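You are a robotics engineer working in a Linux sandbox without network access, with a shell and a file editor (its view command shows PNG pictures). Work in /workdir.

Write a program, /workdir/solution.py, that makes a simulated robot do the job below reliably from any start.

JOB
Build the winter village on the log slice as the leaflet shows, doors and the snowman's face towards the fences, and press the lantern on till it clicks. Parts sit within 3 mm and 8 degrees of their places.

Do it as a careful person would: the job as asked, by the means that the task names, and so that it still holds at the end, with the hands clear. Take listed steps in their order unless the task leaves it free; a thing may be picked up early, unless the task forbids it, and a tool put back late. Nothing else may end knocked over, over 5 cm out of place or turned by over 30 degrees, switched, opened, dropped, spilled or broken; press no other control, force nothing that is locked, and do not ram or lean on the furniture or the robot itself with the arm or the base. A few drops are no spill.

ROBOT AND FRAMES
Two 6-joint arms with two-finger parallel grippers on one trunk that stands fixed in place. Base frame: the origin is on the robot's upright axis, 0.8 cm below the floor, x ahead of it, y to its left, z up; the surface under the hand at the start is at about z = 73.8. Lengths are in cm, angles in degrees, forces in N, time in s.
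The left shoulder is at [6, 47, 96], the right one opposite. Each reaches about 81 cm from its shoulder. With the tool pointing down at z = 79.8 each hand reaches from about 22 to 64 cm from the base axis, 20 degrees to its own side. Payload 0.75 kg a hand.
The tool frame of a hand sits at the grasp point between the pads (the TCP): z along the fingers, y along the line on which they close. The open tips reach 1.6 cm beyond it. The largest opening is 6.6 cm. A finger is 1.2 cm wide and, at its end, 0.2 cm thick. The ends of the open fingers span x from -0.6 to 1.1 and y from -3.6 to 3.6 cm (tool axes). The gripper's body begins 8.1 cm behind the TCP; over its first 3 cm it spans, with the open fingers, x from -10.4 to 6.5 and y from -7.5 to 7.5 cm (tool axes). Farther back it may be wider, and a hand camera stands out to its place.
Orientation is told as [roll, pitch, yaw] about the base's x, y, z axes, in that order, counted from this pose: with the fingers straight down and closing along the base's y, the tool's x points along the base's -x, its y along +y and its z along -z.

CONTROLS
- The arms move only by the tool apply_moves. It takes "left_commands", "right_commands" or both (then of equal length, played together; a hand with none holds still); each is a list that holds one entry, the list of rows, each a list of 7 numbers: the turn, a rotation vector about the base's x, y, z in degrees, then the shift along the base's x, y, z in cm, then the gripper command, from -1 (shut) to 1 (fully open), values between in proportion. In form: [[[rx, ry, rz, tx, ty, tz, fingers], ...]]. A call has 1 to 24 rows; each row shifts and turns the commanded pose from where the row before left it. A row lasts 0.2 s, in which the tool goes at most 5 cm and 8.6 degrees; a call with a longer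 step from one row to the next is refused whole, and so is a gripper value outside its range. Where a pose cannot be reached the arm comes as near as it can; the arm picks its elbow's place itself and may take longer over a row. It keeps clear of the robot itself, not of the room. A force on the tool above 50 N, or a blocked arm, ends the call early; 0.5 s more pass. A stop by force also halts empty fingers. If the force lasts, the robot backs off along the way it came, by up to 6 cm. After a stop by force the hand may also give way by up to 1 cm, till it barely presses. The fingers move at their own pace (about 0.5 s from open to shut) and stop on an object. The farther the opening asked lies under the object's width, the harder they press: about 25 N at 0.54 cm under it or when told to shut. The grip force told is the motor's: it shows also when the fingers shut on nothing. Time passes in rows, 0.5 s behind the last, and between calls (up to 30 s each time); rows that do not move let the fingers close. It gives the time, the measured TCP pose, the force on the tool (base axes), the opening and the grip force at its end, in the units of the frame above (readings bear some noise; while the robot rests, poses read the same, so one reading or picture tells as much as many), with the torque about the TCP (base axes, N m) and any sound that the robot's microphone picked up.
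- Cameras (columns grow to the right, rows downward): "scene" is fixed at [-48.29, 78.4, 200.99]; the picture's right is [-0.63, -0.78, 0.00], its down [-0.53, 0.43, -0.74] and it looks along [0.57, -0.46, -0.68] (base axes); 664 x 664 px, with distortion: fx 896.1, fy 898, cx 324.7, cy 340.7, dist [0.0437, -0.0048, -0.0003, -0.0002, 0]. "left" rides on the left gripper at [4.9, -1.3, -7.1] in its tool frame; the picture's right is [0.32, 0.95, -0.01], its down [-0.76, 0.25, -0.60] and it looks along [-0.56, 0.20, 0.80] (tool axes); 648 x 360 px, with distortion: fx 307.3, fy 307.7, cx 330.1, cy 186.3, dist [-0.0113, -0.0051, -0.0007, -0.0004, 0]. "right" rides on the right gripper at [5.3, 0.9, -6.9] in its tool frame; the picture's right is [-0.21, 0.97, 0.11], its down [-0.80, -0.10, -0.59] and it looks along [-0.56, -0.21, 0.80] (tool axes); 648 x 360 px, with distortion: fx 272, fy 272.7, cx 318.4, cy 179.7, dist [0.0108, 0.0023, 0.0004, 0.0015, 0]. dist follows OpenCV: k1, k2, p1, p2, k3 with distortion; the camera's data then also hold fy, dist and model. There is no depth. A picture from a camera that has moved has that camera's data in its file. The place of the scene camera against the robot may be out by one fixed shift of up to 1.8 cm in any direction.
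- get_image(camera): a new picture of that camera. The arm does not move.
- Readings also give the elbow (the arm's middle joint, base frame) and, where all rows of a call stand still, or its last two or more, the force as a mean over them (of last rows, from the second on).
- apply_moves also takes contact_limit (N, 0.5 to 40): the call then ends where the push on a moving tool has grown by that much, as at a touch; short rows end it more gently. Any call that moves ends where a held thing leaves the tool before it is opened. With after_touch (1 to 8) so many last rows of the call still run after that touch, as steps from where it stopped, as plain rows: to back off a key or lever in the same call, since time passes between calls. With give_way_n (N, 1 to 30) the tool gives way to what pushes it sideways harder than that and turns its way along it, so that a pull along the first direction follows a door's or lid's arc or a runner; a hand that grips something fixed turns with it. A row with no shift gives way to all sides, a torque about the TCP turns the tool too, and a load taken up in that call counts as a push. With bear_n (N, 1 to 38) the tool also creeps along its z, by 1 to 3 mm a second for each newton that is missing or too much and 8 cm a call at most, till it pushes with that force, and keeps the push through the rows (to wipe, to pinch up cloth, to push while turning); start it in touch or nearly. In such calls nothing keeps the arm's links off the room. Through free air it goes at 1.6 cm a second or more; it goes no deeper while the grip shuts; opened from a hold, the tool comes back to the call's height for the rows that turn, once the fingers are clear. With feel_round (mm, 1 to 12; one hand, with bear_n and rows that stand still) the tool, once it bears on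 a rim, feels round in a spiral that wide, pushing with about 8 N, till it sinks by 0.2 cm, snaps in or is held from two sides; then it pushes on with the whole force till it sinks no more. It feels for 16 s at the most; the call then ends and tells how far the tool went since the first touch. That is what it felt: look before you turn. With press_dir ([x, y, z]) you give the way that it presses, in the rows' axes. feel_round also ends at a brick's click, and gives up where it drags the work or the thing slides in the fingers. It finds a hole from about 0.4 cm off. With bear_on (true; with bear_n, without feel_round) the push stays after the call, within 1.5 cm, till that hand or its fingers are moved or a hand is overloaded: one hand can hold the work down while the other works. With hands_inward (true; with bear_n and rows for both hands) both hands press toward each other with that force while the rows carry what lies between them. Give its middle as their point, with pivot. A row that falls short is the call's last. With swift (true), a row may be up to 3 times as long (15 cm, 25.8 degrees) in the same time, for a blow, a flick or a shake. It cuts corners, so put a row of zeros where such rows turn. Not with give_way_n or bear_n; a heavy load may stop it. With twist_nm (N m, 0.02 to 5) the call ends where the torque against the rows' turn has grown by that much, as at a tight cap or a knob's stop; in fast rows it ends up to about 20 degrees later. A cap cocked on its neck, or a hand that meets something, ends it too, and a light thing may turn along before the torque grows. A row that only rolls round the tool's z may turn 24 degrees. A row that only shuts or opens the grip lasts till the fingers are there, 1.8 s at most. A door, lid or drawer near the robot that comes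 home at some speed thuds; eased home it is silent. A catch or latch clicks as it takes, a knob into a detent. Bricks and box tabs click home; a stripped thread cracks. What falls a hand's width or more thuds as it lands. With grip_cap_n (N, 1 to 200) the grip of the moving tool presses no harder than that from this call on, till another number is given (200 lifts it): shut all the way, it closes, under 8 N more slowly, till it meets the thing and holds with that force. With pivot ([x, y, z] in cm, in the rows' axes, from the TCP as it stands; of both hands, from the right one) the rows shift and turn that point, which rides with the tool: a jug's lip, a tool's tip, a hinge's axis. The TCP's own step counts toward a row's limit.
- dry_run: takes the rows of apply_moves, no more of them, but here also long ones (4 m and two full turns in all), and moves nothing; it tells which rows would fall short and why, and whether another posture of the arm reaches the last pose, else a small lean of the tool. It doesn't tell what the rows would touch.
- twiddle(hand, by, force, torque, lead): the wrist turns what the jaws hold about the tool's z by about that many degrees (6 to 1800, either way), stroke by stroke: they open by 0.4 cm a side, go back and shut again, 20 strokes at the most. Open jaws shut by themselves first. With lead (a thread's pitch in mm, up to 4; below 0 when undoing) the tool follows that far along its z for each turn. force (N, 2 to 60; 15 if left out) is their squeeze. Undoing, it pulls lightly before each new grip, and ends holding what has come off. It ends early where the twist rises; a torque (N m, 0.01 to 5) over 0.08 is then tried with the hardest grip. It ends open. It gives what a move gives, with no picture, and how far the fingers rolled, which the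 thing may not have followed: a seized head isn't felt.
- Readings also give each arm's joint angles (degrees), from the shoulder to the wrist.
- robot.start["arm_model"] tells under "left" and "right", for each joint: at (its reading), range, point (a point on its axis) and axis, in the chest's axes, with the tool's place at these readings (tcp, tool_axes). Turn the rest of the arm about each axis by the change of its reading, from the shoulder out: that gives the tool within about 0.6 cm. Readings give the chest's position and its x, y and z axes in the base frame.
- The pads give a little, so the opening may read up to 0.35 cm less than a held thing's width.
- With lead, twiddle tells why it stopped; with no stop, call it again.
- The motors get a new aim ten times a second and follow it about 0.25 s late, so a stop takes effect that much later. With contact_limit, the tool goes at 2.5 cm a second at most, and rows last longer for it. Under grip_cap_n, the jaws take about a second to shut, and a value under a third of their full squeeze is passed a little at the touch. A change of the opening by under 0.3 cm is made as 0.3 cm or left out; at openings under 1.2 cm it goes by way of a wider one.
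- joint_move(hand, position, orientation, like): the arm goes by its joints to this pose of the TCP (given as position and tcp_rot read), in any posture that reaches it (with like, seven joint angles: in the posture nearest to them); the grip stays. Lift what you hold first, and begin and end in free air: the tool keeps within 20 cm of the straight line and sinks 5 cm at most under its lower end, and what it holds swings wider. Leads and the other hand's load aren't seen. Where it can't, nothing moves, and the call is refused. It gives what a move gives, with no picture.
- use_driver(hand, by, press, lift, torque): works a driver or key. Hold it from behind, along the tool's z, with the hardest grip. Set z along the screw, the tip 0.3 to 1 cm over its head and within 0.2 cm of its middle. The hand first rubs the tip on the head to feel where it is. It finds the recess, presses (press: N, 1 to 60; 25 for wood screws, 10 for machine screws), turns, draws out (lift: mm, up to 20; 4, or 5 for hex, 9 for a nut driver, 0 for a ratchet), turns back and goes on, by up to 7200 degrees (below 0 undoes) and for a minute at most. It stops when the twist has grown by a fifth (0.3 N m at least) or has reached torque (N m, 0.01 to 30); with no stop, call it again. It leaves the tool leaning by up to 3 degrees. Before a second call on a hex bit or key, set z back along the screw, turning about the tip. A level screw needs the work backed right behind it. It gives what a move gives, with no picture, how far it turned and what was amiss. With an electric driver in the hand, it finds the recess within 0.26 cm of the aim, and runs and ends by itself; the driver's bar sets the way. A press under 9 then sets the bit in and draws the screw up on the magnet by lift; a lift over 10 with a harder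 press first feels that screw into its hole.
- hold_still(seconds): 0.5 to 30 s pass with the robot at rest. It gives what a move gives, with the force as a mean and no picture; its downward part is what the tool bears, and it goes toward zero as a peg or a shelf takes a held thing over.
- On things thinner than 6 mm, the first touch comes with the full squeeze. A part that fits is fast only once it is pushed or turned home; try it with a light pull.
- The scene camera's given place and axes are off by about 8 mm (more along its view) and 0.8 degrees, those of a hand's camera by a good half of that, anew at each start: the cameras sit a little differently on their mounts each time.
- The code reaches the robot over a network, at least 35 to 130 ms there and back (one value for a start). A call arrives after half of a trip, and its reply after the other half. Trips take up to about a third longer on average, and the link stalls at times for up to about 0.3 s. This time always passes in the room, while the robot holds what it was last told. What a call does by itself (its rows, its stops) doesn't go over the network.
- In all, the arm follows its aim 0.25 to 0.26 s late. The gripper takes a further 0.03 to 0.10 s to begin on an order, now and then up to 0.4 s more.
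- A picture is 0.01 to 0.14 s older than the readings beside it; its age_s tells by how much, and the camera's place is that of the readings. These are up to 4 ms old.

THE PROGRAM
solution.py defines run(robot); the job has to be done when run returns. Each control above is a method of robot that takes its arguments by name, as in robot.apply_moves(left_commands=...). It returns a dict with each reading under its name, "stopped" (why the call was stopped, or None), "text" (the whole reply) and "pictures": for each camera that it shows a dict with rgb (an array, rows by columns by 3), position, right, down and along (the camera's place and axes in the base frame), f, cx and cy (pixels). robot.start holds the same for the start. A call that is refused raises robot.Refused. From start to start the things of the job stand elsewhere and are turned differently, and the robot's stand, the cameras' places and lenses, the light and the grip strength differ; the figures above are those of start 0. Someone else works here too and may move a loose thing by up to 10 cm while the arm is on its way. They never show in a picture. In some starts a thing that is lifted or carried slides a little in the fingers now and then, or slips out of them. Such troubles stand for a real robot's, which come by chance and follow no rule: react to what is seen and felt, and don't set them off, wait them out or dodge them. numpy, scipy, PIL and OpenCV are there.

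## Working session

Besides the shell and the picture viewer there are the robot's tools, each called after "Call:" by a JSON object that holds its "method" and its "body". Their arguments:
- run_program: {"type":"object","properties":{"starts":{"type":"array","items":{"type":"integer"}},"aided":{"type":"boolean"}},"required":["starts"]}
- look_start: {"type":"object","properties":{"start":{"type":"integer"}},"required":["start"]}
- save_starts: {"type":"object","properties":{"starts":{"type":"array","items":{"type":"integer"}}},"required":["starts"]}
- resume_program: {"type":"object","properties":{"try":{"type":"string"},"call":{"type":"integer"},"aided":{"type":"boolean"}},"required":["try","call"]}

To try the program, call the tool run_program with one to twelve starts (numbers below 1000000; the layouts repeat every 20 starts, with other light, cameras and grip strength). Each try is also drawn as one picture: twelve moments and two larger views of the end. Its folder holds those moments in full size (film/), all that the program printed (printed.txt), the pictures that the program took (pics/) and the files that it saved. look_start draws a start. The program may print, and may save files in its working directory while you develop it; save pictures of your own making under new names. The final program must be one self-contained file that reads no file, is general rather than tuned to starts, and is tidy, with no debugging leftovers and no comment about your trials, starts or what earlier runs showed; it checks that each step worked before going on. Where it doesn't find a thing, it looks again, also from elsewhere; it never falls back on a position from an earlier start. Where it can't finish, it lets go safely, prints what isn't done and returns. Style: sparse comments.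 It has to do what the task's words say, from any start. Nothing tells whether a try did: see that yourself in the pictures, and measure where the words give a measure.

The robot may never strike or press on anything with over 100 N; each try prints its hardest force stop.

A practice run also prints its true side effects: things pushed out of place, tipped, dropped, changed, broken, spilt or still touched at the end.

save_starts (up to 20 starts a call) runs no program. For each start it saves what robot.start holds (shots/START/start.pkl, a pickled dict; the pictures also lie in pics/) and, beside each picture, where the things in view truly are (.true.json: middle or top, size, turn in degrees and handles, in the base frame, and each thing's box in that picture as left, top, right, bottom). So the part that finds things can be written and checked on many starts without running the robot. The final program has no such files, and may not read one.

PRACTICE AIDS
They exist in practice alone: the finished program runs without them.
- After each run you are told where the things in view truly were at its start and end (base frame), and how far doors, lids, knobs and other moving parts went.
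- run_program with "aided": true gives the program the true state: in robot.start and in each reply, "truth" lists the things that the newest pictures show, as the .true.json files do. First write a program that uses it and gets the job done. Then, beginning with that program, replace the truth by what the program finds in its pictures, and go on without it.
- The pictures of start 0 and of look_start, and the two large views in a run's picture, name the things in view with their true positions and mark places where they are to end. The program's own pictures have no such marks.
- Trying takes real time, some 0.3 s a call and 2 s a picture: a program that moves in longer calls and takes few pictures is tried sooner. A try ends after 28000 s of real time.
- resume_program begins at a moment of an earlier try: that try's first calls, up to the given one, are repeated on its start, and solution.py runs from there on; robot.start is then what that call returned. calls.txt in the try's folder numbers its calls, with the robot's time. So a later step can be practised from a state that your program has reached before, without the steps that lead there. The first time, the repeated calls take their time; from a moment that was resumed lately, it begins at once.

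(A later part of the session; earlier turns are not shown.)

```bash
cd /workdir && cat dev/src/50_survey.py dev/src/55_plan.py
```

```text
# ---------------------------------------------------------------- looking for parts

@functools.cache
def rests(name):
    """The attitudes in which a part can lie on a level spot, upright first, each at many headings."""
    shape, kind = SHAPES[name], KINDS[name]
    planes = ConvexHull(shape.corners).equations
    centre = shape.skin[:, 2].mean() * UP
    heights = -planes @ np.r_[centre, 1]
    feet = centre + heights[:, None] * planes[:, :3]
    steady = np.max(feet @ planes[:, :3].T + planes[:, 3], 1) < 1e-3
    alike = np.eye(4)[None] if kind.round and kind.mark else kind.turns
    downs, found = [-UP, UP], [turn(2, np.arange(0, 360 / len(kind.turns), 22.5) * DEG)]
    if name == 'hat':
        found.append(raised(turn(0, np.pi), shape.high[2])[None])
    for index in sorted(np.flatnonzero(steady), key=heights.__getitem__):
        down = planes[index, :3]
        if np.max(carried(alike, down[None]) @ np.transpose(downs)) < 0.9:
            downs.append(down)
            tipped = motion([*unit(np.cross(down, -UP)) * np.arccos(-down[2]), 0, 0, heights[index]]) @ shift(-centre)
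            found.append(turn(2, np.arange(0, 360, 22.5) * DEG) @ tipped)
    return found


def colour_code(site, views):
    for view in views:
        view.encode(site.slice, site.mat)
        view.tables = view.arm.tables
    return views


def look_over_mat(site):
    views = []
    for arm in site.arms[::-1]:
        side = -np.sign(arm.shoulder[1])
        for x, y, *wish in [(27, 8, 24, -110, 0), (27, -8, 22, -120, 10), (31, -10, 22, -45, 20), (27, 8, 22, -45, 20),
                            (27, 0, 28, 0, -15), (27, 8, 22, 30, 20), (27, -8, 22, 30, 20), (14, -11, 22, 45, -15),
                            (14, -11, 22, 130, 5), (31, -10, 22, 120, 10), (27, 8, 24, 110, 0)]:
            views.append(site.look_at(arm, carried(site.mat, np.array([[side * x, y, 2]]))[0], *wish))
    return colour_code(site, [view for view in views if view])


def look_around(site, target, wishes):
    """Views of a spot from the arm that is at work, or else from the nearer one."""
    arm = min(site.arms, key=lambda arm: length(target - arm.shoulder) - 12 * (arm is site.busy))
    return colour_code(site, [view for view in (site.look_at(arm, target, *wish) for wish in wishes) if view])


def sight_slice(site):
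    """Finds the slice anew, wherever it has got to."""
    views = look_around(site, site.slice[:3, 3], [(26, 45, 10), (28, 0, 0), (24, -40, 20)])
    S, _, met = max((find_slice(view, site.slice) for view in views), key=lambda found: found[2], default=(None, None, 0))
    if met > 0.35:
        site.move_slice(shift([*S[:2, 3], site.slice[2, 3]]) @ turn(2, heading(S)))
    if not site.track_slice(views):
        raise Unfinished('the log slice is lost from sight')


def face_front(site, part, views):
    """Turns a part's pose to where its door or nose is seen. False if that is not clear."""
    if not part.kind.mark:
        return True
    first, last, aside, colours = part.kind.mark
    points = np.linspace(first, last, 5) + np.array([0, -aside, aside])[:, None, None] * [1, 0, 0]
    turns = turn(2, np.arange(0, 360, 3) * DEG) if part.kind.round else part.kind.turns
    totals, counts = np.full(len(turns), 0.4), np.full(len(turns), 2.0)
    for view in (site.hiding(view, part) for view in views):
        eye = carried(inverse(part.pose), view.pose[None, :3, 3])[0]
        pixels = view.pixels(carried(part.pose @ turns[:, None], points))
        marks = carried(turns, points[0]).reshape(-1, 3)
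        seen = sample(view.clear, pixels).all(1) & (length(pixels[:, 1] - pixels[:, 2]) > 6)
        seen &= ~part.shape.hides(eye, marks + 0.4 * unit(eye - marks)).reshape(seen.shape)
        seen &= part.kind.round | (unit(eye @ turns[:, :3, :3] - first)[:, 1:2] < -0.2)
        tone = np.log(sample(view.smooth, pixels) + 15) @ colours
        totals += np.sum(np.clip(tone[:, 0] - tone[:, 1:].max(1), -0.1, 0.7) * seen, 1)
        counts += seen.sum(1)
    scores = totals / counts
    best = turns[scores.argmax()]
    away = wrap(heading(turns) - heading(best))
    near = abs(away) < 40 * DEG
    lead = scores.max() - scores[~near].max()
    note('   front', part.name, 'lead', lead, scores.max(), heading(best) / DEG)
    if lead > 0.15 or scores.max() > scores[0] + 0.1:
        part.pose = part.pose @ best @ turn(2, np.average(away, weights=near * np.maximum(scores - scores.max() / 2, 1e-9)))
    return lead > 0.15


def likeliest(site, name, views, spots, lying):
    """The best pose of a part on one of the spots, and its score against a sure one."""
    others = [hull for part in site.parts for hull in part.hulls()]
    views = [view.without(others) for view in views] if lying else views
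    spots = spots[Relief(others).height(spots, 0.6) == 0]
    spots[:, 2] = Relief(site.ground()).height(spots)
    found = []
    for attitudes in rests(name)[:None if lying else 1]:
        found += candidates(views, SHAPES[name], spots, attitudes)
    if name == 'lamp post':
        found += candidates(views, SHAPES[name], spots + RECESS * UP, rests(name)[0])
    found = [(score, T) for score, T in found if not any(map(Part(name, T).overlaps, site.parts))]
    score, T = max(found, key=lambda candidate: candidate[0], default=(0, None))
    return T, score / KINDS[name].sure


def sureness(part, views, T, met):
    """How sure a fit is, by its colours or by its edges; 1 is sure."""
    return max(judge(views, part.shape, T) / part.kind.sure, (met - 0.25) / 0.3)


def refit(site, part, views):
    """Fits a part that may be tilted, sunk in or propped up. Gives how sure that is."""
    views = [site.hiding(view, part) for view in views]
    scatter = np.random.default_rng(0).normal(size=(20, 6)) * [.2, .2, .2, .4, .4, .4]
    starts = nudged(part.pose @ shift(part.shape.middle), scatter) @ shift(-part.shape.middle)
    level = fit(views, part.shape.edges, part.pose, firmness(.3, 10, .3, .1), [3, 2, 2])
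    free = max((fit(views, part.shape.edges, start, firmness(10, 10, .4, .4), [8, 5, 3, 2, 2])
                for start in [part.pose, *starts]), key=lambda found: found[2])
    part.pose, _, met = free if free[2] > level[2] + 0.07 else level
    note('   refit', level[2], free[2], change(level[0], free[0]) / ([DEG] * 3 + [.1] * 3), judge(views, part.shape, part.pose) / part.kind.sure)
    return sureness(part, views, part.pose, met)


ALL_ROUND = [(17, -110, 5), (17, -40, 20), (20, 0, -15), (17, 40, 20), (17, 115, 5)]


def search_near(site, part, span):
    """Looks closely round where a part is thought to be, and gives it the pose found. False if there is none."""
    middle = np.r_[part.middle[:2], min(part.middle[2], site.slice[2, 3] + 4)]
    views = look_around(site, middle, [(distance + span / 2, yaw, lean) for distance, yaw, lean in ALL_ROUND])
    if not views:
        return False
    steps = np.arange(-span, span, 0.7)
    T, score = likeliest(site, part.name, views, middle + grid(steps, steps, [0]), True)
    note('  search', part.name, span, score, T is not None and (T[:3, 3], T[2, 2]))
    guesses = [Part(part.name, pose) for pose in (T, part.pose) if pose is not None]
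    scores = [refit(site, guess, views) for guess in guesses]
    if max(scores) < 0.45:
        return False
    part.pose = guesses[np.argmax(scores)].pose
    clear = face_front(site, part, views)
    if span > 4 and not (clear and max(scores) > 1 and length(part.middle - middle) < 8 and part.pose[2, 2] > 0.99):
        return search_near(site, part, 4)
    return max(scores) > 0.7


def search_mat(site, part, views):
    """Finds a part anywhere on or beside the mat."""
    spots = carried(site.mat, grid(np.arange(-48, 48, .7), np.arange(-24, 20, .7), [0]))
    for lying in (False, True, True):
        T, score = likeliest(site, part.name, views, spots, lying)
        note('  found', part.name, score, T is not None and T[:3, 3])
        if T is None:
            continue
        part.pose = T
        spots = spots[length(spots[:, :2] - part.middle[:2]) > 3]
        if score > 1 and not lying and face_front(site, part, best_views(views, part.middle, 12)) or search_near(site, part, 4):
            return True
    return False


def survey(site):
    views = look_over_mat(site)
    site.mat = find_mat(views[::2], site.slice)
    colour_code(site, views)
    for arm in site.arms:
        arm.tables[None] = paint_table([view for view in views if view.arm is arm])
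    for name in sorted((place.name for place in site.places), key=list(KINDS).index):
        part = Part(name, None)
        if not (search_mat(site, part, views) or search_mat(site, part, look_over_mat(site))):
            raise Unfinished(f'the {name} cannot be found')
        site.parts.append(part)
        if name == 'lamp post':
            site.post_hole = part.hulls()[0]


def track(site, part, views, prior, spans=(0.4,)):
    """Fits a part near its known pose. False if it is not there."""
    views = [site.hiding(view, part) for view in views]
    if not views:
        return False
    starts = [part.pose] + [slide_to_edges(views, part.shape, part.pose, span) for span in spans]
    if part.kind.round:
        starts = [shift((start - part.pose)[:3, 3]) @ part.pose for start in starts]
    fits = [fit(views, part.shape.edges, start, prior, [5, 3, 2, 2]) for start in starts]
    T, _, met = max(fits, key=lambda found: found[2] + 0.04 * (found is fits[0]))
    score = sureness(part, views, T, met)
    note('   track', part.name, 'met %.2f judge %.2f' % (met, judge(views, part.shape, T) / part.kind.sure), change(part.pose, T) / ([DEG] * 3 + [.1] * 3))
    if score > 0.75:
        part.pose = T
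    return score > 0.75


def find_again(site, part):
    """Looks for a part that is not where it was, in ever wider circles."""
    site.parts.remove(part)
    if not (search_near(site, part, 16) or search_mat(site, part, look_over_mat(site))):
        raise Unfinished(f'the {part.name} cannot be found')
    site.parts.append(part)


# ---------------------------------------------------------------- planning

@functools.cache
def own_costs(name):
    """Cost of each grasp of a part as such; the hand must not meet the part anywhere else."""
    shape, kind = SHAPES[name], KINDS[name]
    costs = np.zeros(kind.grasps.shape[:3]) + kind.costs[:, None]
    for hold, width in enumerate(kind.widths):
        points = hand_points(width)
        distance = shape.distance(carried(kind.grasps[0, hold], points)) - np.where(points[:, 2] < -5, 0.4, -0.15)
        costs[:, hold, distance.min(-1) < 0] = 0 if name == 'snowman head' else np.inf
    if name == 'snowman head':
        beside_nose = abs(kind.turns[:, 0, 0])
        costs += np.where(beside_nose > 0.75, np.inf, 2 * beside_nose ** 2)[:, None, None]
    return costs


def tightness(arm, T):
    """Cost of joints near their limits."""
    q = arm.joints_for(T)
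    return 2 * np.sum(np.maximum(1 - np.minimum(q - JOINT_LOW, JOINT_HIGH - q) / (20 * DEG), 0) ** 2, -1)


def grasp_costs(arm, relief, name, pose):
    """Cost of each grasp by which an arm might hold a part at a pose: by turn, grip and lean."""
    kind = KINDS[name]
    tools = pose @ kind.grasps
    slant = np.arccos(np.clip(-tools[..., 2, 2], -1, 1))
    costs = own_costs(name) + (slant / (22 * DEG)) ** 2 + np.maximum(tools[..., 2, 0], 0)
    costs += 30 * np.maximum(abs(tools[..., 2, 1]) - 0.14, 0)
    costs[(slant > 72 * DEG) | (abs(tools[..., 2, 1]) > 0.5)] = np.inf
    for hold, span in enumerate(kind.spans):
        usable = np.isfinite(costs[:, hold])
        T = tools[:, hold][usable]
        usable[usable] = arm.reaches(T) & arm.reaches(raised(T, 7))
        costs[:, hold][~usable] = np.inf
        T = tools[:, hold][usable]
        points = carried(T, hand_points(min(span + 1.4, WIDEST)))
        sight = carried(T, np.linspace(TIP, arm.mount()[:3, 3], 9)[2:])
        costs[:, hold][usable] += (np.where(relief.gap(points, 0.2) < 0.03, np.inf, 0) + 3 * (relief.gap(points, 0.6) < 0.03)
                                   + (relief.gap(points, 1.4) < 0.03) + 2 * (relief.gap(sight, 0.6) < 0) + tightness(arm, T))
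    return costs


def entries(arm, place, pose):
    """The ways in which a part may slide into its place, each with the tilt that lowers its leading corner."""
    kind = KINDS[place.name]
    outward = unit((pose[:3, 3] - arm.shoulder) @ pose[:3, :2])
    if kind.round:
        ways = turn(2, np.array([30, -60, 120, -150]) * DEG)[:, :2, :2] @ outward
        tilts = ways * 4 * DEG * (place.base is None)
    else:
        ways = grid([place.side] if place.side else [-1, 1], [-1, 1])
        ways = ways[np.argsort(-ways @ outward)]
        tilts = ways * np.clip(0.15 / kind.joint, 3 * DEG, 6 * DEG)
    return [(np.r_[way, 0], np.r_[-tilt[1], tilt[0], 0]) for way, tilt in zip(ways, tilts)]


def entry_costs(arm, relief, place, S):
    """Cost of each grasp for each of the entries."""
    pose, depth = place.pose(S), KINDS[place.name].depth
    tilted = [grasp_costs(arm, relief, place.name, pose @ motion([*tilt, 0, 0, depth])) + 0.7 * rank
              for rank, (_, tilt) in enumerate(entries(arm, place, pose))]
    return (grasp_costs(arm, relief, place.name, pose) + tilted) / 2


def free_spots(site, relief, part, place):
    """Level spots, clear of other things, on the way from a part to its place."""
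    spots = carried(site.mat, grid(np.arange(-35, 35.1, 0.5), np.arange(-13, 13.1, 0.5), [0]))
    spots[:, 2] = Relief(site.ground()).height(spots)
    edges = Relief(list(carried(site.slice, SLICE_POINTS)[:, None]) + [site.post_hole])
    room = np.sum([relief.height(spots, margin) < spots[:, 2] + 0.1 for margin in (3.8, 5, 6.4)], 0)
    free = (room > 0) & (edges.height(spots, 2.2) == 0)
    detour = length(spots - part.middle) + length(spots - place.pose(site.slice)[:3, 3]) - 8 * room
    return spots[free][peaks(spots[free], -detour[free], 7, 7)]


Move = collections.namedtuple('Move', 'cost arm grasp grip turned rest entries')


def plan(site, part, place):
    """The first move of the cheapest way to its place; where need be, the part rests in between."""
    kind, relief = part.kind, site.relief(part)

    def costs_at(pose):
        return np.array([grasp_costs(arm, relief, part.name, pose) for arm in site.arms])

    def best_turn(costs):
        return costs if kind.mark else costs.min(-3, keepdims=True)

    start = costs_at(part.pose)
    by_entry = np.array([entry_costs(arm, relief, place, site.slice) for arm in site.arms])
    stops, costs, onward = [None], [by_entry.min(1)], np.zeros(1)
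    upright = part.pose[2, 2] > 0.9
    if not upright or np.min(start + best_turn(costs[0])) > 9:
        attitudes = np.concatenate([turn(2, np.arange(0, 360 if kind.mark else 360 / len(kind.turns), 30) * DEG)]
                                   + [headings[::2] for headings in rests(part.name)[1:] if not upright])
        stops += [shift(spot) @ attitude for spot in free_spots(site, relief, part, place) for attitude in attitudes]
        costs += [costs_at(pose) for pose in stops[1:]]
        ends = best_turn(np.array(costs)).reshape(len(stops), -1)
        onward = np.r_[0, np.full(len(stops) - 1, np.inf)]
        for _ in range(3):
            onward[1:] = 5 + np.min(ends[1:] + np.min(ends + onward[:, None], 0), 1)
        onward[0] = 0 if upright else 15
    totals = start + best_turn(np.array(costs)) + onward[:, None, None, None, None]
    stop, arm, side, hold, lean = np.unravel_index(totals.argmin(), totals.shape)
    last = side if kind.mark else costs[stop][arm, :, hold, lean].argmin()
    ways, ranks = entries(site.arms[arm], place, place.pose(site.slice)), by_entry[arm, :, last, hold, lean]
    ways = [ways[index] for index in np.argsort(ranks) if ranks[index] < ranks.min() + 4]
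    return Move(totals.min(), site.arms[arm], kind.grasps[side, hold, lean], hold, kind.turns[last - side], stops[stop], ways)


def next_move(site, place):
    """The loose part that is easiest to bring to a place, and the first move with it."""
    return min(((part, plan(site, part, place)) for part in site.loose() if part.name == place.name),
               key=lambda option: option[1].cost)


def hardship(site, S):
    """How much too hard the rest of the job would be, were the slice at S."""
    trial, total = copy.copy(site), 0
    trial.parts, trial.places = [copy.copy(part) for part in site.parts], leaflet()
    trial.move_slice(S)
    for place, real in zip(trial.places, site.places):
        if real.part:
            place.part = trial.parts[site.parts.index(real.part)]
        else:
            place.part, move = next_move(trial, place)
            place.part.pose = place.pose(S)
            total += np.clip(move.cost, 9, 40) - 9
    return total


def best_drag(site):
    """Where to start and end a drag of the slice that is worth while, or None. The slice stays near its home."""
    now = hardship(site, site.slice)
    if now < 8:
        return None
    beside = Relief([hull for part in site.loose() if not site.bears(part) for hull in part.hulls()])
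    best = (now - 6, None)
    bores = [place for place in site.places if place.name in ('snowman body', 'lamp post') and not place.part]
    for place, angle in itertools.product(bores, np.arange(120, 241, 30) * DEG):
        bore = place.pose(site.slice)[:3, 3] + 0.15 * UP
        step = (site.home[:3, 3] + 3.9 * turn(2, angle)[:3, 0] - site.slice[:3, 3]) * [1, 1, 0]
        lever = bore - site.slice[:3, 3]
        spin = np.cross(lever, step)[2] / 9.5 ** 2
        S = nudged(site.slice, [0, 0, spin, *step])
        if abs(wrap(heading(S) - heading(site.home))) < 20 * DEG and not beside.height(carried(S, SLICE_POINTS), 1.4).any():
            pull = place.pose(S)[:3, 3] + 0.15 * UP - bore
            slack = KINDS[place.name].joint[0] / 2 - 0.6
            best = min(best, (hardship(site, S), [bore, bore + pull + slack * unit(pull)]), key=lambda option: option[0])
    note('  hardship', now, best)
    return best[1]
```

```bash
cd /workdir && cat dev/src/60_handle.py dev/rec.py; cat dev/u1.py; cat dev/nt; cat dev/summ.py
```

```text
# ---------------------------------------------------------------- handling

def withdraw(arm, part, opening):
    """Opens the fingers and lifts them clear of the part."""
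    arm.set_fingers(opening)
    arm.load = None
    arm.go(raised(arm.tool, 1), raised(arm.tool, max(part.top + 3 - arm.tool[2, 3], 2)), pace=1.5, trust=1)


def still_holds(arm):
    if arm.reply['stopped']:
        arm.set_fingers(0)
    arm.load.pose = arm.tool @ arm.hold
    return arm.width > 0.2


def fit_hold(site, arm, margin=0.06):
    """Looks how the held part sits in the fingers; it may have slid or swung between them. Gives the view."""
    part, (whole,) = arm.load, colour_code(site, [arm.look()])
    part.pose = arm.tool @ arm.hold
    view, axes = site.hiding(whole, part), np.kron(np.eye(2), arm.tool[:3, :3])
    firm, loose = (axes / np.square(np.multiply(spread, [DEG] * 3 + [1] * 3)) @ axes.T
                   for spread in ([.8, 1, 1, .04, .04, .03], [1.5, 8, 1.5, .25, .05, .25]))
    T, _, met = fit([view], part.shape.edges, part.pose, firm, [4, 3, 2], arm.tool @ arm.first_hold)
    slid, _, slid_met = max((fit([view], part.shape.edges, raised(T, height), loose, [8, 6, 4, 3, 2])
                             for height in (0, .4, .8, -.35, -.7, -1.05)), key=lambda found: found[2])
    note('   hold met %.2f slid %.2f w %.2f' % (met, slid_met, arm.width), change(arm.first_hold, inverse(arm.tool) @ T) / ([DEG] * 3 + [.1] * 3), change(inverse(arm.tool) @ T, inverse(arm.tool) @ slid) / ([DEG] * 3 + [.1] * 3))
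    if slid_met > max(met + margin, 0.45):
        note('  SLID')
        T, arm.first_hold = slid, inverse(arm.tool) @ slid
    part.pose, arm.hold = T, inverse(arm.tool) @ T
    return whole.without(part.hulls())


def pick(site, part, move):
    """Takes a part up. False if it is not there or the fingers miss it."""
    arm, kind, grasp = move.arm, part.kind, move.grasp
    opening = arm.opening = min(kind.spans[move.grip] + 1.6, WIDEST)
    site.travel(arm, raised(part.pose @ grasp, max(part.top + 3 - (part.pose @ grasp)[2, 3], 5)))
    for height, spans in ((2, (0.4, 1.5)), (0.05, (0.4,)), (None, ())):
        if not track(site, part, colour_code(site, [arm.look()]), firmness(.3, 3, .15, .04), spans) and height:
            withdraw(arm, part, opening)
            return False
        if height:
            arm.go(raised(part.pose @ grasp, height + 1), raised(part.pose @ grasp, height))
    miss = change(arm.tool, part.pose @ grasp)[3:]
    if length(miss) > 0.2:
        arm.go(part.pose @ grasp)
    hold = inverse(arm.tool) @ part.pose
    arm.set_fingers(0, 4)
    note('  gripped', arm.width, 'miss', miss * 10, change(arm.tool, part.pose @ grasp)[3:] * 10)
    if abs(arm.width + 0.1 - kind.widths[move.grip]) > 0.4:
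        withdraw(arm, part, opening)
        return False
    # the pads centre the part and square it up
    off = change(np.eye(4), shift(-TIP) @ hold @ grasp @ shift(TIP)) * [0, 1, kind.round, 1, 0, 1]
    arm.load, arm.hold = part, shift(TIP) @ motion(off) @ shift(-TIP) @ inverse(grasp)
    arm.first_hold = arm.hold
    if arm.go(raised(arm.tool, 1.2), pace=0.6, trust=1):
        arm.go(raised(arm.tool, 2.5))
    if still_holds(arm):
        fit_hold(site, arm, 0.02)
    return still_holds(arm)


def set_down(site, arm, pose):
    """Rests the held part at a pose."""
    site.travel(arm, raised(pose, 3) @ inverse(arm.hold))
    for height in (0.6, -0.1):
        if not still_holds(arm):
            return
        fit_hold(site, arm)
        arm.go(raised(pose, height) @ inverse(arm.hold), pace=0.4, trust=0.5 * (height > 0))


class Entry:
    """One try at putting the held part home: a corner first, sideways to the walls, then down."""

    def __init__(self, site, place, move, attempt):
        self.site, self.place, self.move, self.arm = site, place, move, move.arm
        self.depth = KINDS[place.name].depth
        self.way, self.tilt = move.entries[attempt // 2 % len(move.entries)]
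        if self.tilt.any():
            self.start = -(0.17 + 0.025 * min(attempt, 4)) * self.way
        else:
            self.start = 0.06 * min(attempt // 2, 3) * turn(2, 2.4 * attempt)[:3, 0]

    def aim(self, height, aside, tilted=1):
        """The tool's pose that has the part at a height over the mouth of its place."""
        near = motion([*tilted * self.tilt, *aside[:2], self.depth + height])
        return self.place.seat(self.site.slice) @ near @ self.move.turned @ inverse(self.arm.hold)

    @property
    def offset(self):
        return (inverse(self.place.seat(self.site.slice)) @ self.arm.tool @ self.arm.hold)[:3, 3] - self.depth * UP

    def approach(self):
        site, arm, base = self.site, self.arm, self.place.base
        if length(self.offset) > 3:
            site.travel(arm, self.aim(4, self.start - 0.6 * self.way))
        else:
            arm.go(raised(arm.tool, 1), self.aim(2.8, self.start - 0.5 * self.way), pace=0.8, trust=1)
        views = []
        for height, back in ((1.4, 0.25), (0.45, 0.04), (None, 0)):
            if not still_holds(arm):
                return False
            views.append(fit_hold(site, arm))
            site.track_slice(views[-2:])
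            if base:
                track(site, base.part, views, firmness(.3, .5, .05, .03), ())
            if height:
                arm.go(self.aim(height, self.start - back * self.way), pace=0.6)
        miss = self.offset - self.start
        if length(miss[:2]) > 0.13 or miss[2] > 0.65:
            arm.go(self.aim(0.3, self.start), pace=0.3)
        note('  at mouth', miss * 10, (self.offset - self.start) * 10, 'way', self.way[:2], change(self.aim(0, self.start), arm.tool)[:3] / DEG)
        return True

    def slide_in(self):
        arm, start = self.arm, self.start
        if not self.tilt.any():
            for height in (-0.15, -0.5):
                arm.go(self.aim(height, start), pace=0.15, trust=0)
                note('  pecked', self.offset * 10, arm.force)
            return
        arm.go(self.aim(-0.15, start), self.aim(-0.2, -start), self.aim(-0.45, -start), pace=0.12, trust=0)
        note('  slid in', self.offset * 10, arm.force)
        if self.offset[2] > -0.3 and np.min(self.offset[:2] * np.sign(self.way[:2])) < 0.12:
            arm.go(raised(arm.tool, 0.02), self.aim(self.offset[2] - 0.05, -2 * start), self.aim(-0.5, -1.5 * start), pace=0.12, trust=0)
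            note('  pushed', self.offset * 10, arm.force)
        if self.offset[2] > -0.3 and length(self.offset[:2]) < 0.2:
            self.wiggle(-0.5, 1)

    def wiggle(self, height, tilted):
        arm, middle = self.arm, self.aim(height, self.offset / 2, tilted)
        circle = [motion([0, 0, 0.025 * np.sin(1.5 * a), *0.15 * turn(2, a)[:2, 0], 0]) for a in np.arange(1, 9) * np.pi / 4]
        arm.go(*middle @ arm.hold @ circle @ inverse(arm.hold), middle, pace=0.5, trust=0)
        note('  wiggled', self.offset * 10, arm.force)

    def run(self):
        """True if the part is down in its place."""
        arm = self.arm
        if not self.approach():
            return False
        self.slide_in()
        if self.offset[2] > -0.22 or not still_holds(arm):
            return False
        arm.go(self.aim(-self.depth - 0.2, self.offset / 2, 0), pace=0.35, trust=0)
        note('  down', (self.offset + self.depth * UP) * 10, arm.force)
        if 0.12 - self.depth < self.offset[2] < -0.22:
            self.wiggle(-self.depth - 0.35, 0)
        if not still_holds(arm):
            return False
        fit_hold(self.site, arm)
        return self.offset[2] < 0.25 - self.depth


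def carry(site, part, place, move):
    """Makes one move of a plan. False if it is not known where the part then is."""
    arm, origin = move.arm, part.pose
    if pick(site, part, move):
        if move.rest is not None:
            set_down(site, arm, move.rest @ move.turned)
        else:
            for attempt in range(10):
                if Entry(site, place, move, attempt).run() or not still_holds(arm):
                    break
            else:
                set_down(site, arm, origin)
            note(' RESULT', part.name, 'attempt', attempt)
    if not arm.load:
        return False
    held = still_holds(arm)
    if not held:
        note(' DROPPED')
    withdraw(arm, part, part.kind.spans[move.grip] + 1.2)
    return held


def fingertip_poses(site, points, width, *without):
    """The arm and the poses, as upright as can be, that bring the fingertips to each of the points."""
    relief, found = site.relief(*without), []
    for arm in site.arms:
        angles = grid(np.arange(0, 360, 10) * DEG, np.arange(-50, 51, 5) * DEG)
        poses = tool_pose(np.array(points)[:, None], *angles.T) @ shift(-TIP)
        free = arm.reaches(poses) & arm.reaches(raised(poses, 7)) & (relief.gap(carried(raised(poses, 0.8), hand_points(width)), 1) > 0)
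        costs = np.where(free.all(0), (angles[:, 1] / (15 * DEG)) ** 2 + tightness(arm, poses).max(0), np.inf)
        found.append((costs.min(), arm, poses[:, costs.argmin()]))
    cost, arm, poses = min(found, key=lambda option: option[0])
    if not np.isfinite(cost):
        raise Unfinished('no hand gets at the spot')
    return arm, poses


def press_home(site, lantern):
    """Presses on the lantern's cap with the fingertips, harder step by step. True if it clicks."""
    arm, (touch,) = fingertip_poses(site, carried(lantern.pose, 2.05 * UP[None]), 3, lantern)
    touch = inverse(shift(lantern.middle)) @ touch
    arm.opening = 3
    site.travel(arm, shift(lantern.middle + 3.5 * UP) @ touch)
    for height in (1.8, 0.8):
        if not track(site, lantern, colour_code(site, [arm.look()]), firmness(.3, 1, .1, .04)):
            return False
        arm.go(shift(lantern.middle + height * UP) @ touch, pace=0.6)
    arm.set_fingers(0.8)
    arm.go(shift(lantern.middle - 0.15 * UP) @ touch, pace=0.2, trust=0)
    goal = shift(lantern.middle) @ touch @ shift(TIP)
    for _ in range(13):
        tip = arm.tool @ shift(TIP)
        rates = change(tip, arm.tool_at(arm.q + 1e-4 * np.eye(6)) @ shift(TIP)).T * 1e4
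        miss = change(tip, goal)
        note('  press', -miss[3:] * 10, arm.force, arm.width)
        if arm.clicked or arm.reply['stopped'] or length(miss[3:]) > 0.8:
            break
        arm.lean_on(0.6 * np.linalg.solve(rates, miss * [1, 1, 1, 1, 1, 0]) - 0.35 * rates[5] / (rates[5] @ rates[5]))
    arm.go(raised(arm.tool, 0.1), trust=0)
    withdraw(arm, lantern, 3.6)
    return arm.clicked


def draw_near(site):
    """Drags the slice a little by the fingertips in a bore, if that brings its places within reach. False if not."""
    way = best_drag(site)
    if way is None:
        return False
    arm, (start, end) = fingertip_poses(site, way, 0)
    arm.opening = 0
    site.travel(arm, raised(start, 4))
    for height in (1.5, 0):
        arm.go(raised(start, height), pace=0.6, trust=0.5 * (height > 0))
    arm.go(end, pace=0.4, trust=0)
    note('  dragged', way, change(end, arm.tool)[3:] * 10)
    arm.go(shift(0.4 * unit(way[0] - way[1])) @ arm.tool, raised(arm.tool, 4), trust=1)
    sight_slice(site)
    note('  slice moved', change(site.home, site.slice) / ([DEG] * 3 + [1] * 3))
    return True


# ---------------------------------------------------------------- the job

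def sits(site, place, part):
    """Whether the part's known pose is that of its place."""
    miss = inverse(place.seat(site.slice)) @ part.pose
    offset = carried(miss, part.shape.middle[None])[0] - part.shape.middle
    turned = abs(wrap(heading(miss), 2 * np.pi / (1 if part.kind.mark else len(part.kind.turns))))
    note('  sits', part.name, offset * 10, 'tilt', np.arccos(min(miss[2, 2], 1)) / DEG, 'turned', turned / DEG)
    return (length(offset[:2]) < 0.28 and -0.35 < offset[2] < 0.22 and miss[2, 2] > np.cos(6 * DEG)
            and (turned < 5 * DEG or part.kind.round and not part.kind.mark))


def check(site, part):
    """Looks where a part is that should be standing at its known pose."""
    views = look_around(site, part.middle, [(17, -35, 15), (17, 45, 15)])
    if site.bears(part) and not site.track_slice(views):
        sight_slice(site)
    if not track(site, part, views, firmness(2, 5, .15, .15)):
        find_again(site, part)
    elif part.kind.round:
        face_front(site, part, views)


def check_below(site, place):
    """Checks the parts under a place, and builds again what no longer sits."""
    if place.base:
        check(site, place.base.part)
        if not sits(site, place.base, place.base.part):
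            place.base.part = None
            check_below(site, place.base)
            assemble(site, place.base)


def assemble(site, place):
    for _ in range(8):
        part, move = next_move(site, place)
        note('PLAN', part.name, move.arm.name, 'cost', move.cost, 'grip', move.grip, 'lean', np.arcsin(-move.grasp[2, 0]) / DEG, 'rest' if move.rest is not None else '')
        if not np.isfinite(move.cost):
            if draw_near(site):
                continue
            raise Unfinished(f'the {part.name} cannot be brought to its place')
        (check if carry(site, part, place, move) else find_again)(site, part)
        if sits(site, place, part) and place.name == 'lantern':
            for _ in range(3):
                if not any(arm.clicked for arm in site.arms) and sits(site, place, part):
                    press_home(site, part)
                    check(site, part)
        if sits(site, place, part):
            place.part = part
            return
        if site.bears(part) or move.rest is None:
            check_below(site, place)
    raise Unfinished(f'the {place.name} does not go into its place')


def run(robot):
    site = Site(robot)
    calibrate(site)
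    survey(site)
    site.home = site.slice
    draw_near(site)
    for place in site.places:
        try:
            if place.base is None or place.base.part:
                assemble(site, place)
        except Unfinished as reason:
            note('UNFINISHED', reason)
            if len(site.parts) < 17:
                site.parts.append(Part(place.name, shift([90, 0, 70])))
    site.park(site.busy)
    print('not done:', [place.name for place in site.places if not place.part], [arm.clicked for arm in site.arms])


import pickle as _pickle, time as _time, os as _os
cv2.setNumThreads(1)
class Recorder:
    def __init__(s, robot):
        s.r = robot; s.start = robot.start; s.Refused = robot.Refused; s.n = 0; s.truth = {}
        s.f = open('log.pkl', 'wb'); _pickle.dump(('start', {}, robot.start), s.f); s.t = 0
    def __getattr__(s, name):
        def call(**k):
            try:
                o = getattr(s.r, name)(**k)
            except s.Refused as e:
                _pickle.dump((name, k, str(e)), s.f); s.n += 1; note('REFUSED', e); raise
            _pickle.dump((name, k, o), s.f); s.f.flush(); s.n += 1; s.t = o.get('time_s', s.t); s.last = o
            extra = [l for l in o['text'].split('\n') if not l.startswith(('left_', 'right_', 'time_s', 'chest', 'taken')) and 'allow a turn' not in l and 'stops so far' not in l]
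            if extra: note('  SAYS', ' | '.join(extra))
            return o
        return call
_R = None; _N = None
def note(*a):
    global _N
    if _N is None: _N = open('notes.txt', 'w')
    with np.printoptions(precision=2, suppress=True, linewidth=200):
        print('%4d %5.0f %4.0f' % (_R.n, _R.t, _time.process_time()), *[('%.2f' % x if isinstance(x, (float, np.floating)) else x) for x in a], file=_N, flush=True)
_run = run
def run(robot):
    global _R
    _R = Recorder(robot)
    try:
        _run(_R)
    except Exception:
        import traceback; note(traceback.format_exc()); print('CRASH')
import pickle, numpy as np, cv2, glob, json, sys, time
np.set_printoptions(precision=2,suppress=True,linewidth=190)
def loadlog(run):
    out=[]
    with open(f'/workdir/runs/{run}/log.pkl','rb') as f:
        while True:
            try: out.append(pickle.load(f))
            except Exception: break
    return out
def mont(ims,n,fn='/workdir/tmp/a.jpg'):
    ims=[np.uint8(np.clip(i,0,255)) for i in ims]
    while len(ims)%n: ims.append(np.zeros_like(ims[0]))
    cv2.imwrite(fn,np.vstack([np.hstack(ims[i:i+n]) for i in range(0,len(ims),n)])[...,::-1],[cv2.IMWRITE_JPEG_QUALITY,92])
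def loadall(fn):
    out=[]
    with open(fn,'rb') as f:
        while True:
            try: out.append(pickle.load(f))
            except Exception: break
    return out
def asview(d):
    v=View.__new__(View); v.__dict__.update(d); v.clear=v.frame.copy(); v.K=np.array([[v.focal[0],0,v.middle[0]],[0,v.focal[1],v.middle[1]],[0,0,1]]); v.smooth=cv2.GaussianBlur(np.float32(v.rgb),(0,0),.7); return v
def crop(v,c,half,size=320,gamma=.8):
    p=v.pixels(c); h=half*v.focal[0]/((c-v.pose[:3,3])@v.pose[:3,2]); k=size/2/h
    A=np.array([[-k,0,size/2+k*p[0]],[0,-k,size/2+k*p[1]]])
    return cv2.warpAffine(np.uint8(255*(v.rgb/255.)**gamma),A,(size,size),flags=cv2.INTER_CUBIC),A
for f in sorted(glob.glob('/workdir/dev/src/*.py')): exec(compile(open(f).read(),f,'exec'))
NAMES={'white church':'church','white tower':'tower','red cottage':'cottage','blue church roof':'blue roof','brown cottage roof':'brown roof','blue spire':'spire','tall green fir':'fir','small teal spruce':'spruce','snowman body':'snowman body','snowman head':'snowman head','top hat':'hat','lamp post':'lamp post','short picket fence':'fence','yellow lantern':'lantern'}
def overlay(v,sh,T,size=300,zoom=1.1,draw=True,gamma=.8):
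    H=sh.corners[:,2].max(); im,A=crop(v,carried(T,np.array([[0,0,H/2]]))[0],length(sh.corners-[0,0,H/2]).max()*zoom,size,gamma)
    if draw:
        for q in v.pixels(sh.edges(v,T)[0])@A[:,:2].T+A[:,2]: cv2.circle(im,tuple(np.rint(q).astype(int).tolist()),0,(255,0,255))
    return im
def loadset(run):
    S,parts,V=pickle.load(open(f'tmp/set_{run}.pkl','rb')); V=[asview(d) for d in V]
    for v in V: v.encode(S)
    for f in {v.focal[0] for v in V}:
        U=[v for v in V if v.focal[0]==f]; tb=paint_table(U)
        for v in U: v.table=tb
    return S,parts,V
def note(*a): print(*a)
class R: pass
def truth_of(s):
    out=[]
    for f in glob.glob(f'shots/{s%20}/pics/*.true.json'):
        j=json.load(open(f))
        for t in (j if isinstance(j,list) else j['things']):
            if not any(u['name']==t['name'] and length(np.subtract(u['centre'],t['centre']))<1 for u in out): out.append(t)
    return out
def loadviews(run):
    S,V=pickle.load(open(f'runs/{run}/views.pkl','rb')); V=[asview(d) for d in V]; s=int(run.split('start')[1])
    r=R(); r.start=pickle.load(open(f'shots/{s%20}/start.pkl','rb')); site=Site.__new__(Site); site.arms=[Arm(r,n) for n in('left','right')]; site.slice=S; site.parts=[]
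    for v in V: v.arm=site.arms[v.arm=='right']
    site.views=V; site.mat=find_mat(V[::2],S); colour_code(site,V)
    tr=truth_of(s); lg=tr[0]; G=S@inverse(shift([*lg['centre'][:2],lg['foot_top_z'][1]])@turn(2,lg['yaw']*DEG))
    parts=[(NAMES[t['name']],G@shift([*t['centre'][:2],t['foot_top_z'][0]])@turn(2,t['yaw']*DEG)@shift([0,.36*('head' in t['name']),0])) for t in tr if t['name'] in NAMES]
    return site,parts,V
class FakeArm: pass
def loadsnaps(run):
    S=loadall(f'runs/{run}/snaps.pkl'); tb=pickle.load(open(f'runs/{run}/tables.pkl','rb')); arms={}
    for n in tb: a=arms[n]=FakeArm(); a.name=n; a.tables={None:tb[n]}; a.load=None
    for s in S: s['A']=arms[s['arm']]
    return {s['n']:s for s in S}
def snapview(s):
    if 'v' not in s:
        v=s['v']=asview(s['view']); v.clear=s['view']['clear']; v.arm=s['A']; v.encode(s['slice'],s['mat']); v.tables=v.arm.tables
    return s['v']
def snapsite(s):
    site=Site.__new__(Site); site.slice,site.mat=s['slice'],s['mat']; site.parts=[Part(*p) for p in s['parts']]; site.places=leaflet(); site.arms=[]; return site
def sub(f,a,b):
    f=glob.glob('/workdir/dev/src/'+f+'*')[0]; s=open(f).read(); assert s.count(a)==1,(f,a,s.count(a)); open(f,'w').write(s.replace(a,b))
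def topview(site,k=5,tag=''):
    im=np.full((85*k,130*k,3),255,np.uint8); P=lambda p:np.int32(np.c_[(65-p[:,1])*k,(85-p[:,0])*k])
    for h,c in [(h,(0,150,0)) for h in site.ground()[1:]]+[(np.concatenate(p.hulls()),(200,0,0)) for p in site.parts]: cv2.polylines(im,[cv2.convexHull(P(h))],True,c)
    for p in site.parts: cv2.putText(im,p.name.split()[-1][:4],tuple(P(p.middle[None])[0].tolist()),0,.38,(0,0,0))
    for q in P(carried(site.slice,SLICE_POINTS)): cv2.circle(im,tuple(q.tolist()),0,(0,0,0))
    for a in site.arms:
        c=tuple(P(a.shoulder[None])[0].tolist()); cv2.circle(im,c,4,(0,0,255)); cv2.circle(im,c,60*k,(150,150,255))
    cv2.putText(im,str(tag),(5,20),0,.7,(0,0,0))
    return im
def showsnaps(run,ns,size=300,zoom=1.3,cols=4,S=None,draw=True):
    S=S or loadsnaps(run); keys=sorted(S); ims=[]
    for n in ns:
        s=S[n]; nx=S[keys[min(keys.index(n)+1,len(keys)-1)]]; v=snapview(s)
        if s['load'] is not None: p=Part(s['parts'][s['load']][0],v.tool@s['hold'])
        elif s['part'] is not None: p=Part(*s['parts'][s['part']])
        else: p=None
        im=overlay(v,p.shape,p.pose,size,zoom,draw) if p else cv2.resize(v.rgb[::-1,::-1][:,144:504],(size,size))
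        im=np.ascontiguousarray(im); cv2.putText(im,str(n),(3,14),0,.5,(255,255,0)); ims.append(im)
    mont(ims,cols); return S
def truecentre(s,p,far=3):
    lg=[t for t in s['truth'] if t['name']=='log slice']
    if lg: lg=lg[0]; truecentre.G=s['slice']@inverse(shift([*lg['centre'][:2],lg['foot_top_z'][1]])@turn(2,lg['yaw']*DEG))
    c=[(carried(truecentre.G,np.array([t['centre']]))[0],t) for t in s['truth'] if NAMES.get(t['name'])==p.name]
    c=[x for x in c if length(x[0]-p.middle)<far]
    return c[0] if c else (None,None)
#!/bin/bash
# dev/nt RUN FROM TO [exclude-regex]
awk -v a=$2 -v b=$3 '$1>=a && $1<=b' /workdir/runs/$1/notes.txt | grep -vE "${4:-slice 0}" | cut -c1-5,17-170 | tr -s ' '
"""python3 dev/summ.py 013: one line per start with what was not smooth."""
import sys,glob,re
for d in sorted(glob.glob(f'/workdir/runs/{sys.argv[1]}_start*'),key=lambda d:int(d.split('start')[1])):
    out=[];cur=None
    for l in open(d+'/notes.txt'):
        t=l[16:].strip()
        if t.startswith('PLAN'):
            m=re.match(r'PLAN (.*) (left|right) cost (\S+) grip (\d+) lean (\S+) ?(\w*)',t); nm=''.join(w[:3] for w in m[1].split()[-2:]).replace('sno','')
            cur=[f"{l[:4].strip()}:{nm}{m[2][0].upper()}{m[4]}/{float(m[5]):.0f}{'*' if m[6] else ''}",''];out.append(cur)
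            if m[3]=='inf': cur[1]+=' INF'
        elif cur is None:
            if t.startswith('search'): out.append(['survey',' '+t.split('(')[0]])
            if 'Traceback' in t: out.append(['survey',' CRASH'])
        elif t.startswith('RESULT') and int(t.split()[-1])>=int(sys.argv[2]) if len(sys.argv)>2 else t.startswith('RESULT') and t[-1] not in '01': cur[1]+=' a'+t.split()[-1]
        elif t.startswith('DROPPED'): cur[1]+=' DROP'
        elif t.startswith('search') and ' 16 ' in t: cur[1]+=' lost'
        elif t.startswith('UNFIN'): cur[1]+=' UNFIN'
        elif t.startswith('SAYS') and 'snap' not in t: cur[1]+=' ['+t[5:].split(':')[-1].strip()[:22]+']'
        elif 'Traceback' in t: cur[1]+=' CRASH'
    print(d.split('start')[1],l[:15].split(),'; '.join(a+b for a,b in out if b))
```

```bash
cd /workdir && cat dev/treev.py dev/treeset.py dev/replay.py; ls; ls tries 2>/dev/null | tail -30
```

```text
exec(open('/workdir/dev/u1.py').read())
D=pickle.load(open('tmp/trees.pkl','rb'))
def softened(self, size):
    view = copy.copy(self)
    def shrunk(image, mode=cv2.INTER_NEAREST_EXACT): return cv2.resize(image, None, None, 1 / size, 1 / size, mode)
    view.rgb = shrunk(cv2.medianBlur(self.rgb, 2 * round(2 * size) + 1), cv2.INTER_AREA)
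    view.smooth = cv2.GaussianBlur(np.float32(view.rgb), (0, 0), 0.7)
    view.frame, view.clear = shrunk(self.frame), shrunk(self.clear)
    view.focal, view.middle = self.focal / size, (self.middle + 0.5) / size - 0.5
    view.K = np.array([[view.focal[0], 0, view.middle[0]], [0, view.focal[1], view.middle[1]], [0, 0, 1]])
    return view
def getv(d,px=.11):
    site=snapsite(d); p=site.parts[d['i']]; v=asview(d['view']); v.clear=d['view']['clear']; v=site.hiding(v,p)
    return p,softened(v,max(1,px*v.focal[0]/length(p.middle-v.pose[:3,3]))),v
if __name__=='__main__':
  ims=[]
  for d in [D[i] for i in np.random.default_rng(1).permutation(len(D))[:24]]:
    p,v,_=getv(d); ims.append(overlay(v,p.shape,p.pose,230,1.1))
  mont(ims,6)
exec(open('/workdir/dev/u1.py').read())
out=[]
for run in sorted(glob.glob('runs/013*')):
  run=run.split('/')[-1]; S=loadsnaps(run); first=None; cnt=collections.Counter()
  for n,s in S.items():
    if s['load'] is None: first=None
    elif first is None: first=s['hold']; k=0
    i=s['load'] if s['load'] is not None else s['part']
    if i is None: truecentre(s,Part('hat',np.eye(4))) if any(t['name']=='log slice' for t in s['truth']) else 0; continue
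    nm=s['parts'][i][0]; v=s['view']
    p=Part(nm,v['tool']@first if s['load'] is not None else s['parts'][i][1]); c,t=truecentre(s,p)
    if nm not in('fir','spruce') or c is None: continue
    if s['load'] is not None:
        k+=1
        if k>3 or abs(t['tilt']-np.arccos(min(p.pose[2,2],1))/DEG)>1.2 or length(c-p.middle)>.3 or t['tilt']>10: continue
        tag='held'
    else:
        if t['tilt']>0: continue
        tag='pick' if s['where'][0]=='pick' else 'check'
        p.pose=shift(c-p.shape.middle)
    cnt[tag,nm]+=1
    if cnt[tag,nm]>9: continue
    d={k:x for k,x in s.items() if k not in('A','v')}; d['parts']=list(s['parts']); d['parts'][i]=(nm,p.pose); d.update(i=i,tag=tag,run=run); out.append(d)
pickle.dump(out,open('tmp/trees.pkl','wb')); print(collections.Counter((d['tag'],d['parts'][d['i']][0]) for d in out))
"""python3 dev/replay.py RUN: replays the run's own solution.py on its log and dumps snapshots (snaps.pkl)."""
import sys, pickle, numpy as np, os, inspect
run=sys.argv[1]; os.chdir(f'/workdir/runs/{run}')
src=open('solution.py').read().split('import pickle as _pickle')[0]
G={'__name__':'sol','note':lambda *a:None}; exec(compile(src,'solution.py','exec'),G)
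f=open('log.pkl','rb'); out=open('snaps.pkl','wb')
class Refused(Exception): pass
class Rb:
    Refused=Refused; n=0
    def __init__(s): s.start=pickle.load(f)[2]
    def __getattr__(s,name):
        def call(**k):
            nm,kk,o=pickle.load(f); Rb.n+=1; assert nm==name,(Rb.n,nm,name); Rb.last=o
            if isinstance(o,str): raise Refused(o)
            return o
        return call
SITE=[]
_init=G['Site'].__init__
def init(s,r): SITE.append(s); _init(s,r)
G['Site'].__init__=init
_look=G['Arm'].look
def look(a):
    v=_look(a); s=SITE[0]; st=inspect.stack(0)
    part=next((fr.frame.f_locals['part'] for fr in st if fr.function=='assemble' and 'part' in fr.frame.f_locals),None)
    pickle.dump(dict(n=Rb.n,arm=a.name,where=[fr.function for fr in st[1:-2]],view={k:getattr(v,k) for k in('focal','middle','rgb','frame','clear','pose','q','width','tool')},
        hold=a.hold,load=a.load and s.parts.index(a.load) if a.load in s.parts else None,part=s.parts.index(part) if part in s.parts else None,slice=s.slice,mat=s.mat,parts=[(p.name,p.pose) for p in s.parts],truth=Rb.last.get('truth'),
        cal=(a.errors,a.fitted_mount,a.given_mount,a.strain,a.shoulder)),out)
    return v
G['Arm'].look=look
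try: G['run'](Rb())
except EOFError: pass
pickle.dump({a.name:a.tables.get(None) for a in SITE[0].arms},open('tables.pkl','wb'))
print(run,Rb.n)
dev
pics
runs
shots
solution.py
start0
tmp
```

```bash
cd /workdir && python3 dev/summ.py 013; df -h /workdir | tail -1; du -sh runs
```

```text
0 ['816', '1323', '49'] 255:brorooR1/-5 a3; 507:lanR0/30 lost; 641:sprL0/0 lost; 739:sprR0/0 a2
1 ['656', '1040', '45'] 499:firR0/-25 a2 lost; 566:firL0/-5 INF UNFIN; 566:sprL0/0 [the arm was blocked; t]; 593:sprL0/0 lost; 610:sprL0/30 [joint 5 at its end (1 ] [joint 3, 5 at its end ] [the arm was blocked; t] [joint 2, 3, 5 at its e] lost [joint 2, 3, 5 at its e]
3 ['1555', '2712', '204'] 195:chuL0/0 [the held thing left th] DROP lost; 501:lanL0/0 lost lost; 608:lamposL0/-5 [joint 6 at its end (1 ] [joint 6 at its end (1 ] [joint 6 at its end (1 ] [joint 6 at its end (1 ] [joint 6 at its end (1 ] [joint 6 at its end (1 ] [joint 6 at its end (1 ] [joint 6 at its end (1 ] [joint 6 at its end (1 ] [joint 6 at its end (1 ] lost; 751:lamposL0/-5 INF UNFIN; 751:firL0/5 lost; 890:firL0/30 a9 lost; 1032:firL0/-60* lost; 1059:firL0/70* lost; 1108:firL0/10 lost; 1125:firL0/15 lost; 1142:firL0/15 lost UNFIN; 1159:firL0/10 lost; 1176:firL0/10 lost; 1226:firR0/-75* lost; 1316:firR0/-75* lost; 1383:firR0/-75* UNFIN; 1404:sprL0/0 lost; 1480:sprL0/-5 [thud, thud] lost; 1529:sprL0/-5 lost; 1555:sprL0/-5 INF UNFIN
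4 ['801', '1233', '47'] 303:blurooL0/-40 a2; 439:hatR0/20 a2; 482:lamposL0/5 a2; 580:firL0/10 a2; 624:firR0/-30 a8; 752:sprR0/10 a2
6 ['1159', '1872', '79'] survey search fir 4 1.58 ; 212:towR1/30 a9; 316:towR1/30 a9; 448:brorooR1/0 a4; 789:firL0/5 lost; 838:firR0/-40 a7 lost; 955:firL0/65* lost; 980:firL1/-60* lost; 1057:firL0/-5 INF UNFIN; 1057:sprL0/0 a3; 1119:sprL0/35 [joint 2 at its end (1 ]
7 ['1066', '1662', '117'] survey search cottage 4 1.88 ; survey search fir 4 1.36 ; 336:blurooL0/30 a7; 649:firL0/5 a2; 692:firR1/35 lost; 735:sprL0/0 lost; 816:sprL0/-25 lost; 881:sprL0/-80* lost; 966:sprL0/-80* lost
9 ['682', '1064', '75'] 469:lanL0/5 [the held thing left th]; 552:firR1/-45 [joint 2 at its end (1 ] a3; 612:sprL0/0 a2
10 ['2450', '3796', '135'] survey search fence 4 1.76 ; 375:bodR0/25 a3; 507:lanL0/10 a2; 595:firR1/30 lost; 611:firR1/30 [joint 2 at its end (1 ] [joint 2 at its end (1 ] [joint 2 at its end (1 ] [joint 2 at its end (1 ] a9; 731:firR1/30 lost; 746:firR1/30 lost; 761:firR1/30 lost; 803:sprL0/0 lost; 852:sprL0/10 a9; 966:sprL0/10 a9; 1076:sprL0/10 a9; 1180:sprL0/10 a9; 1284:sprL0/10 a9; 1400:sprL0/10 a9; 1509:sprL0/10 a9 UNFIN; 1617:sprL0/15 a9; 1720:sprL0/15 a9; 1826:sprL0/15 a9; 1931:sprL0/15 a9; 2036:sprL0/15 a9; 2141:sprL0/15 a9; 2242:sprL0/15 a9; 2347:sprL0/15 a9 UNFIN
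11 ['1156', '1790', '104'] survey search tower 4 1.84 ; 257:brorooR0/-5 a2; 302:blurooL0/0 lost; 614:sprL0/15 a2; 663:sprL0/0 lost; 736:sprL0/-15 a5 lost; 828:sprL0/-85* lost; 898:sprL0/-85* lost UNFIN; 1048:sprL0/-85* lost; 1091:sprL0/-85* lost; 1134:sprL0/-85* UNFIN
14 ['1270', '1952', '113'] 162:cotR1/25 lost; 543:lanR0/35 a2; 609:lanL0/5 a9 lost [the arm is stretched; ]; 772:lamposL0/75* [thud] lost UNFIN; 913:firR1/35 lost; 931:firR1/35 lost; 1013:sprL0/30 a9 lost; 1141:sprL0/30 [joint 2 at its end (1 ] lost
15 ['972', '1601', '104'] survey search fir 4 1.20 ; 602:sprL0/0 a3 lost; 684:sprL0/10 lost; 760:sprL0/-80* lost; 786:sprL0/85* lost; 873:sprL0/0 UNFIN; 910:sprL1/30 lost
18 ['1079', '1676', '80'] 257:brorooR1/-20 a3; 468:lamposL0/0 a6; 658:sprL0/0 lost; 731:sprL0/20 lost; 748:sprL0/20 a9 lost; 884:sprL0/-90* lost; 954:sprL0/0 UNFIN; 980:sprL0/-5 lost
/dev/vda        252G   18G   64G  22% /
16G	runs
```

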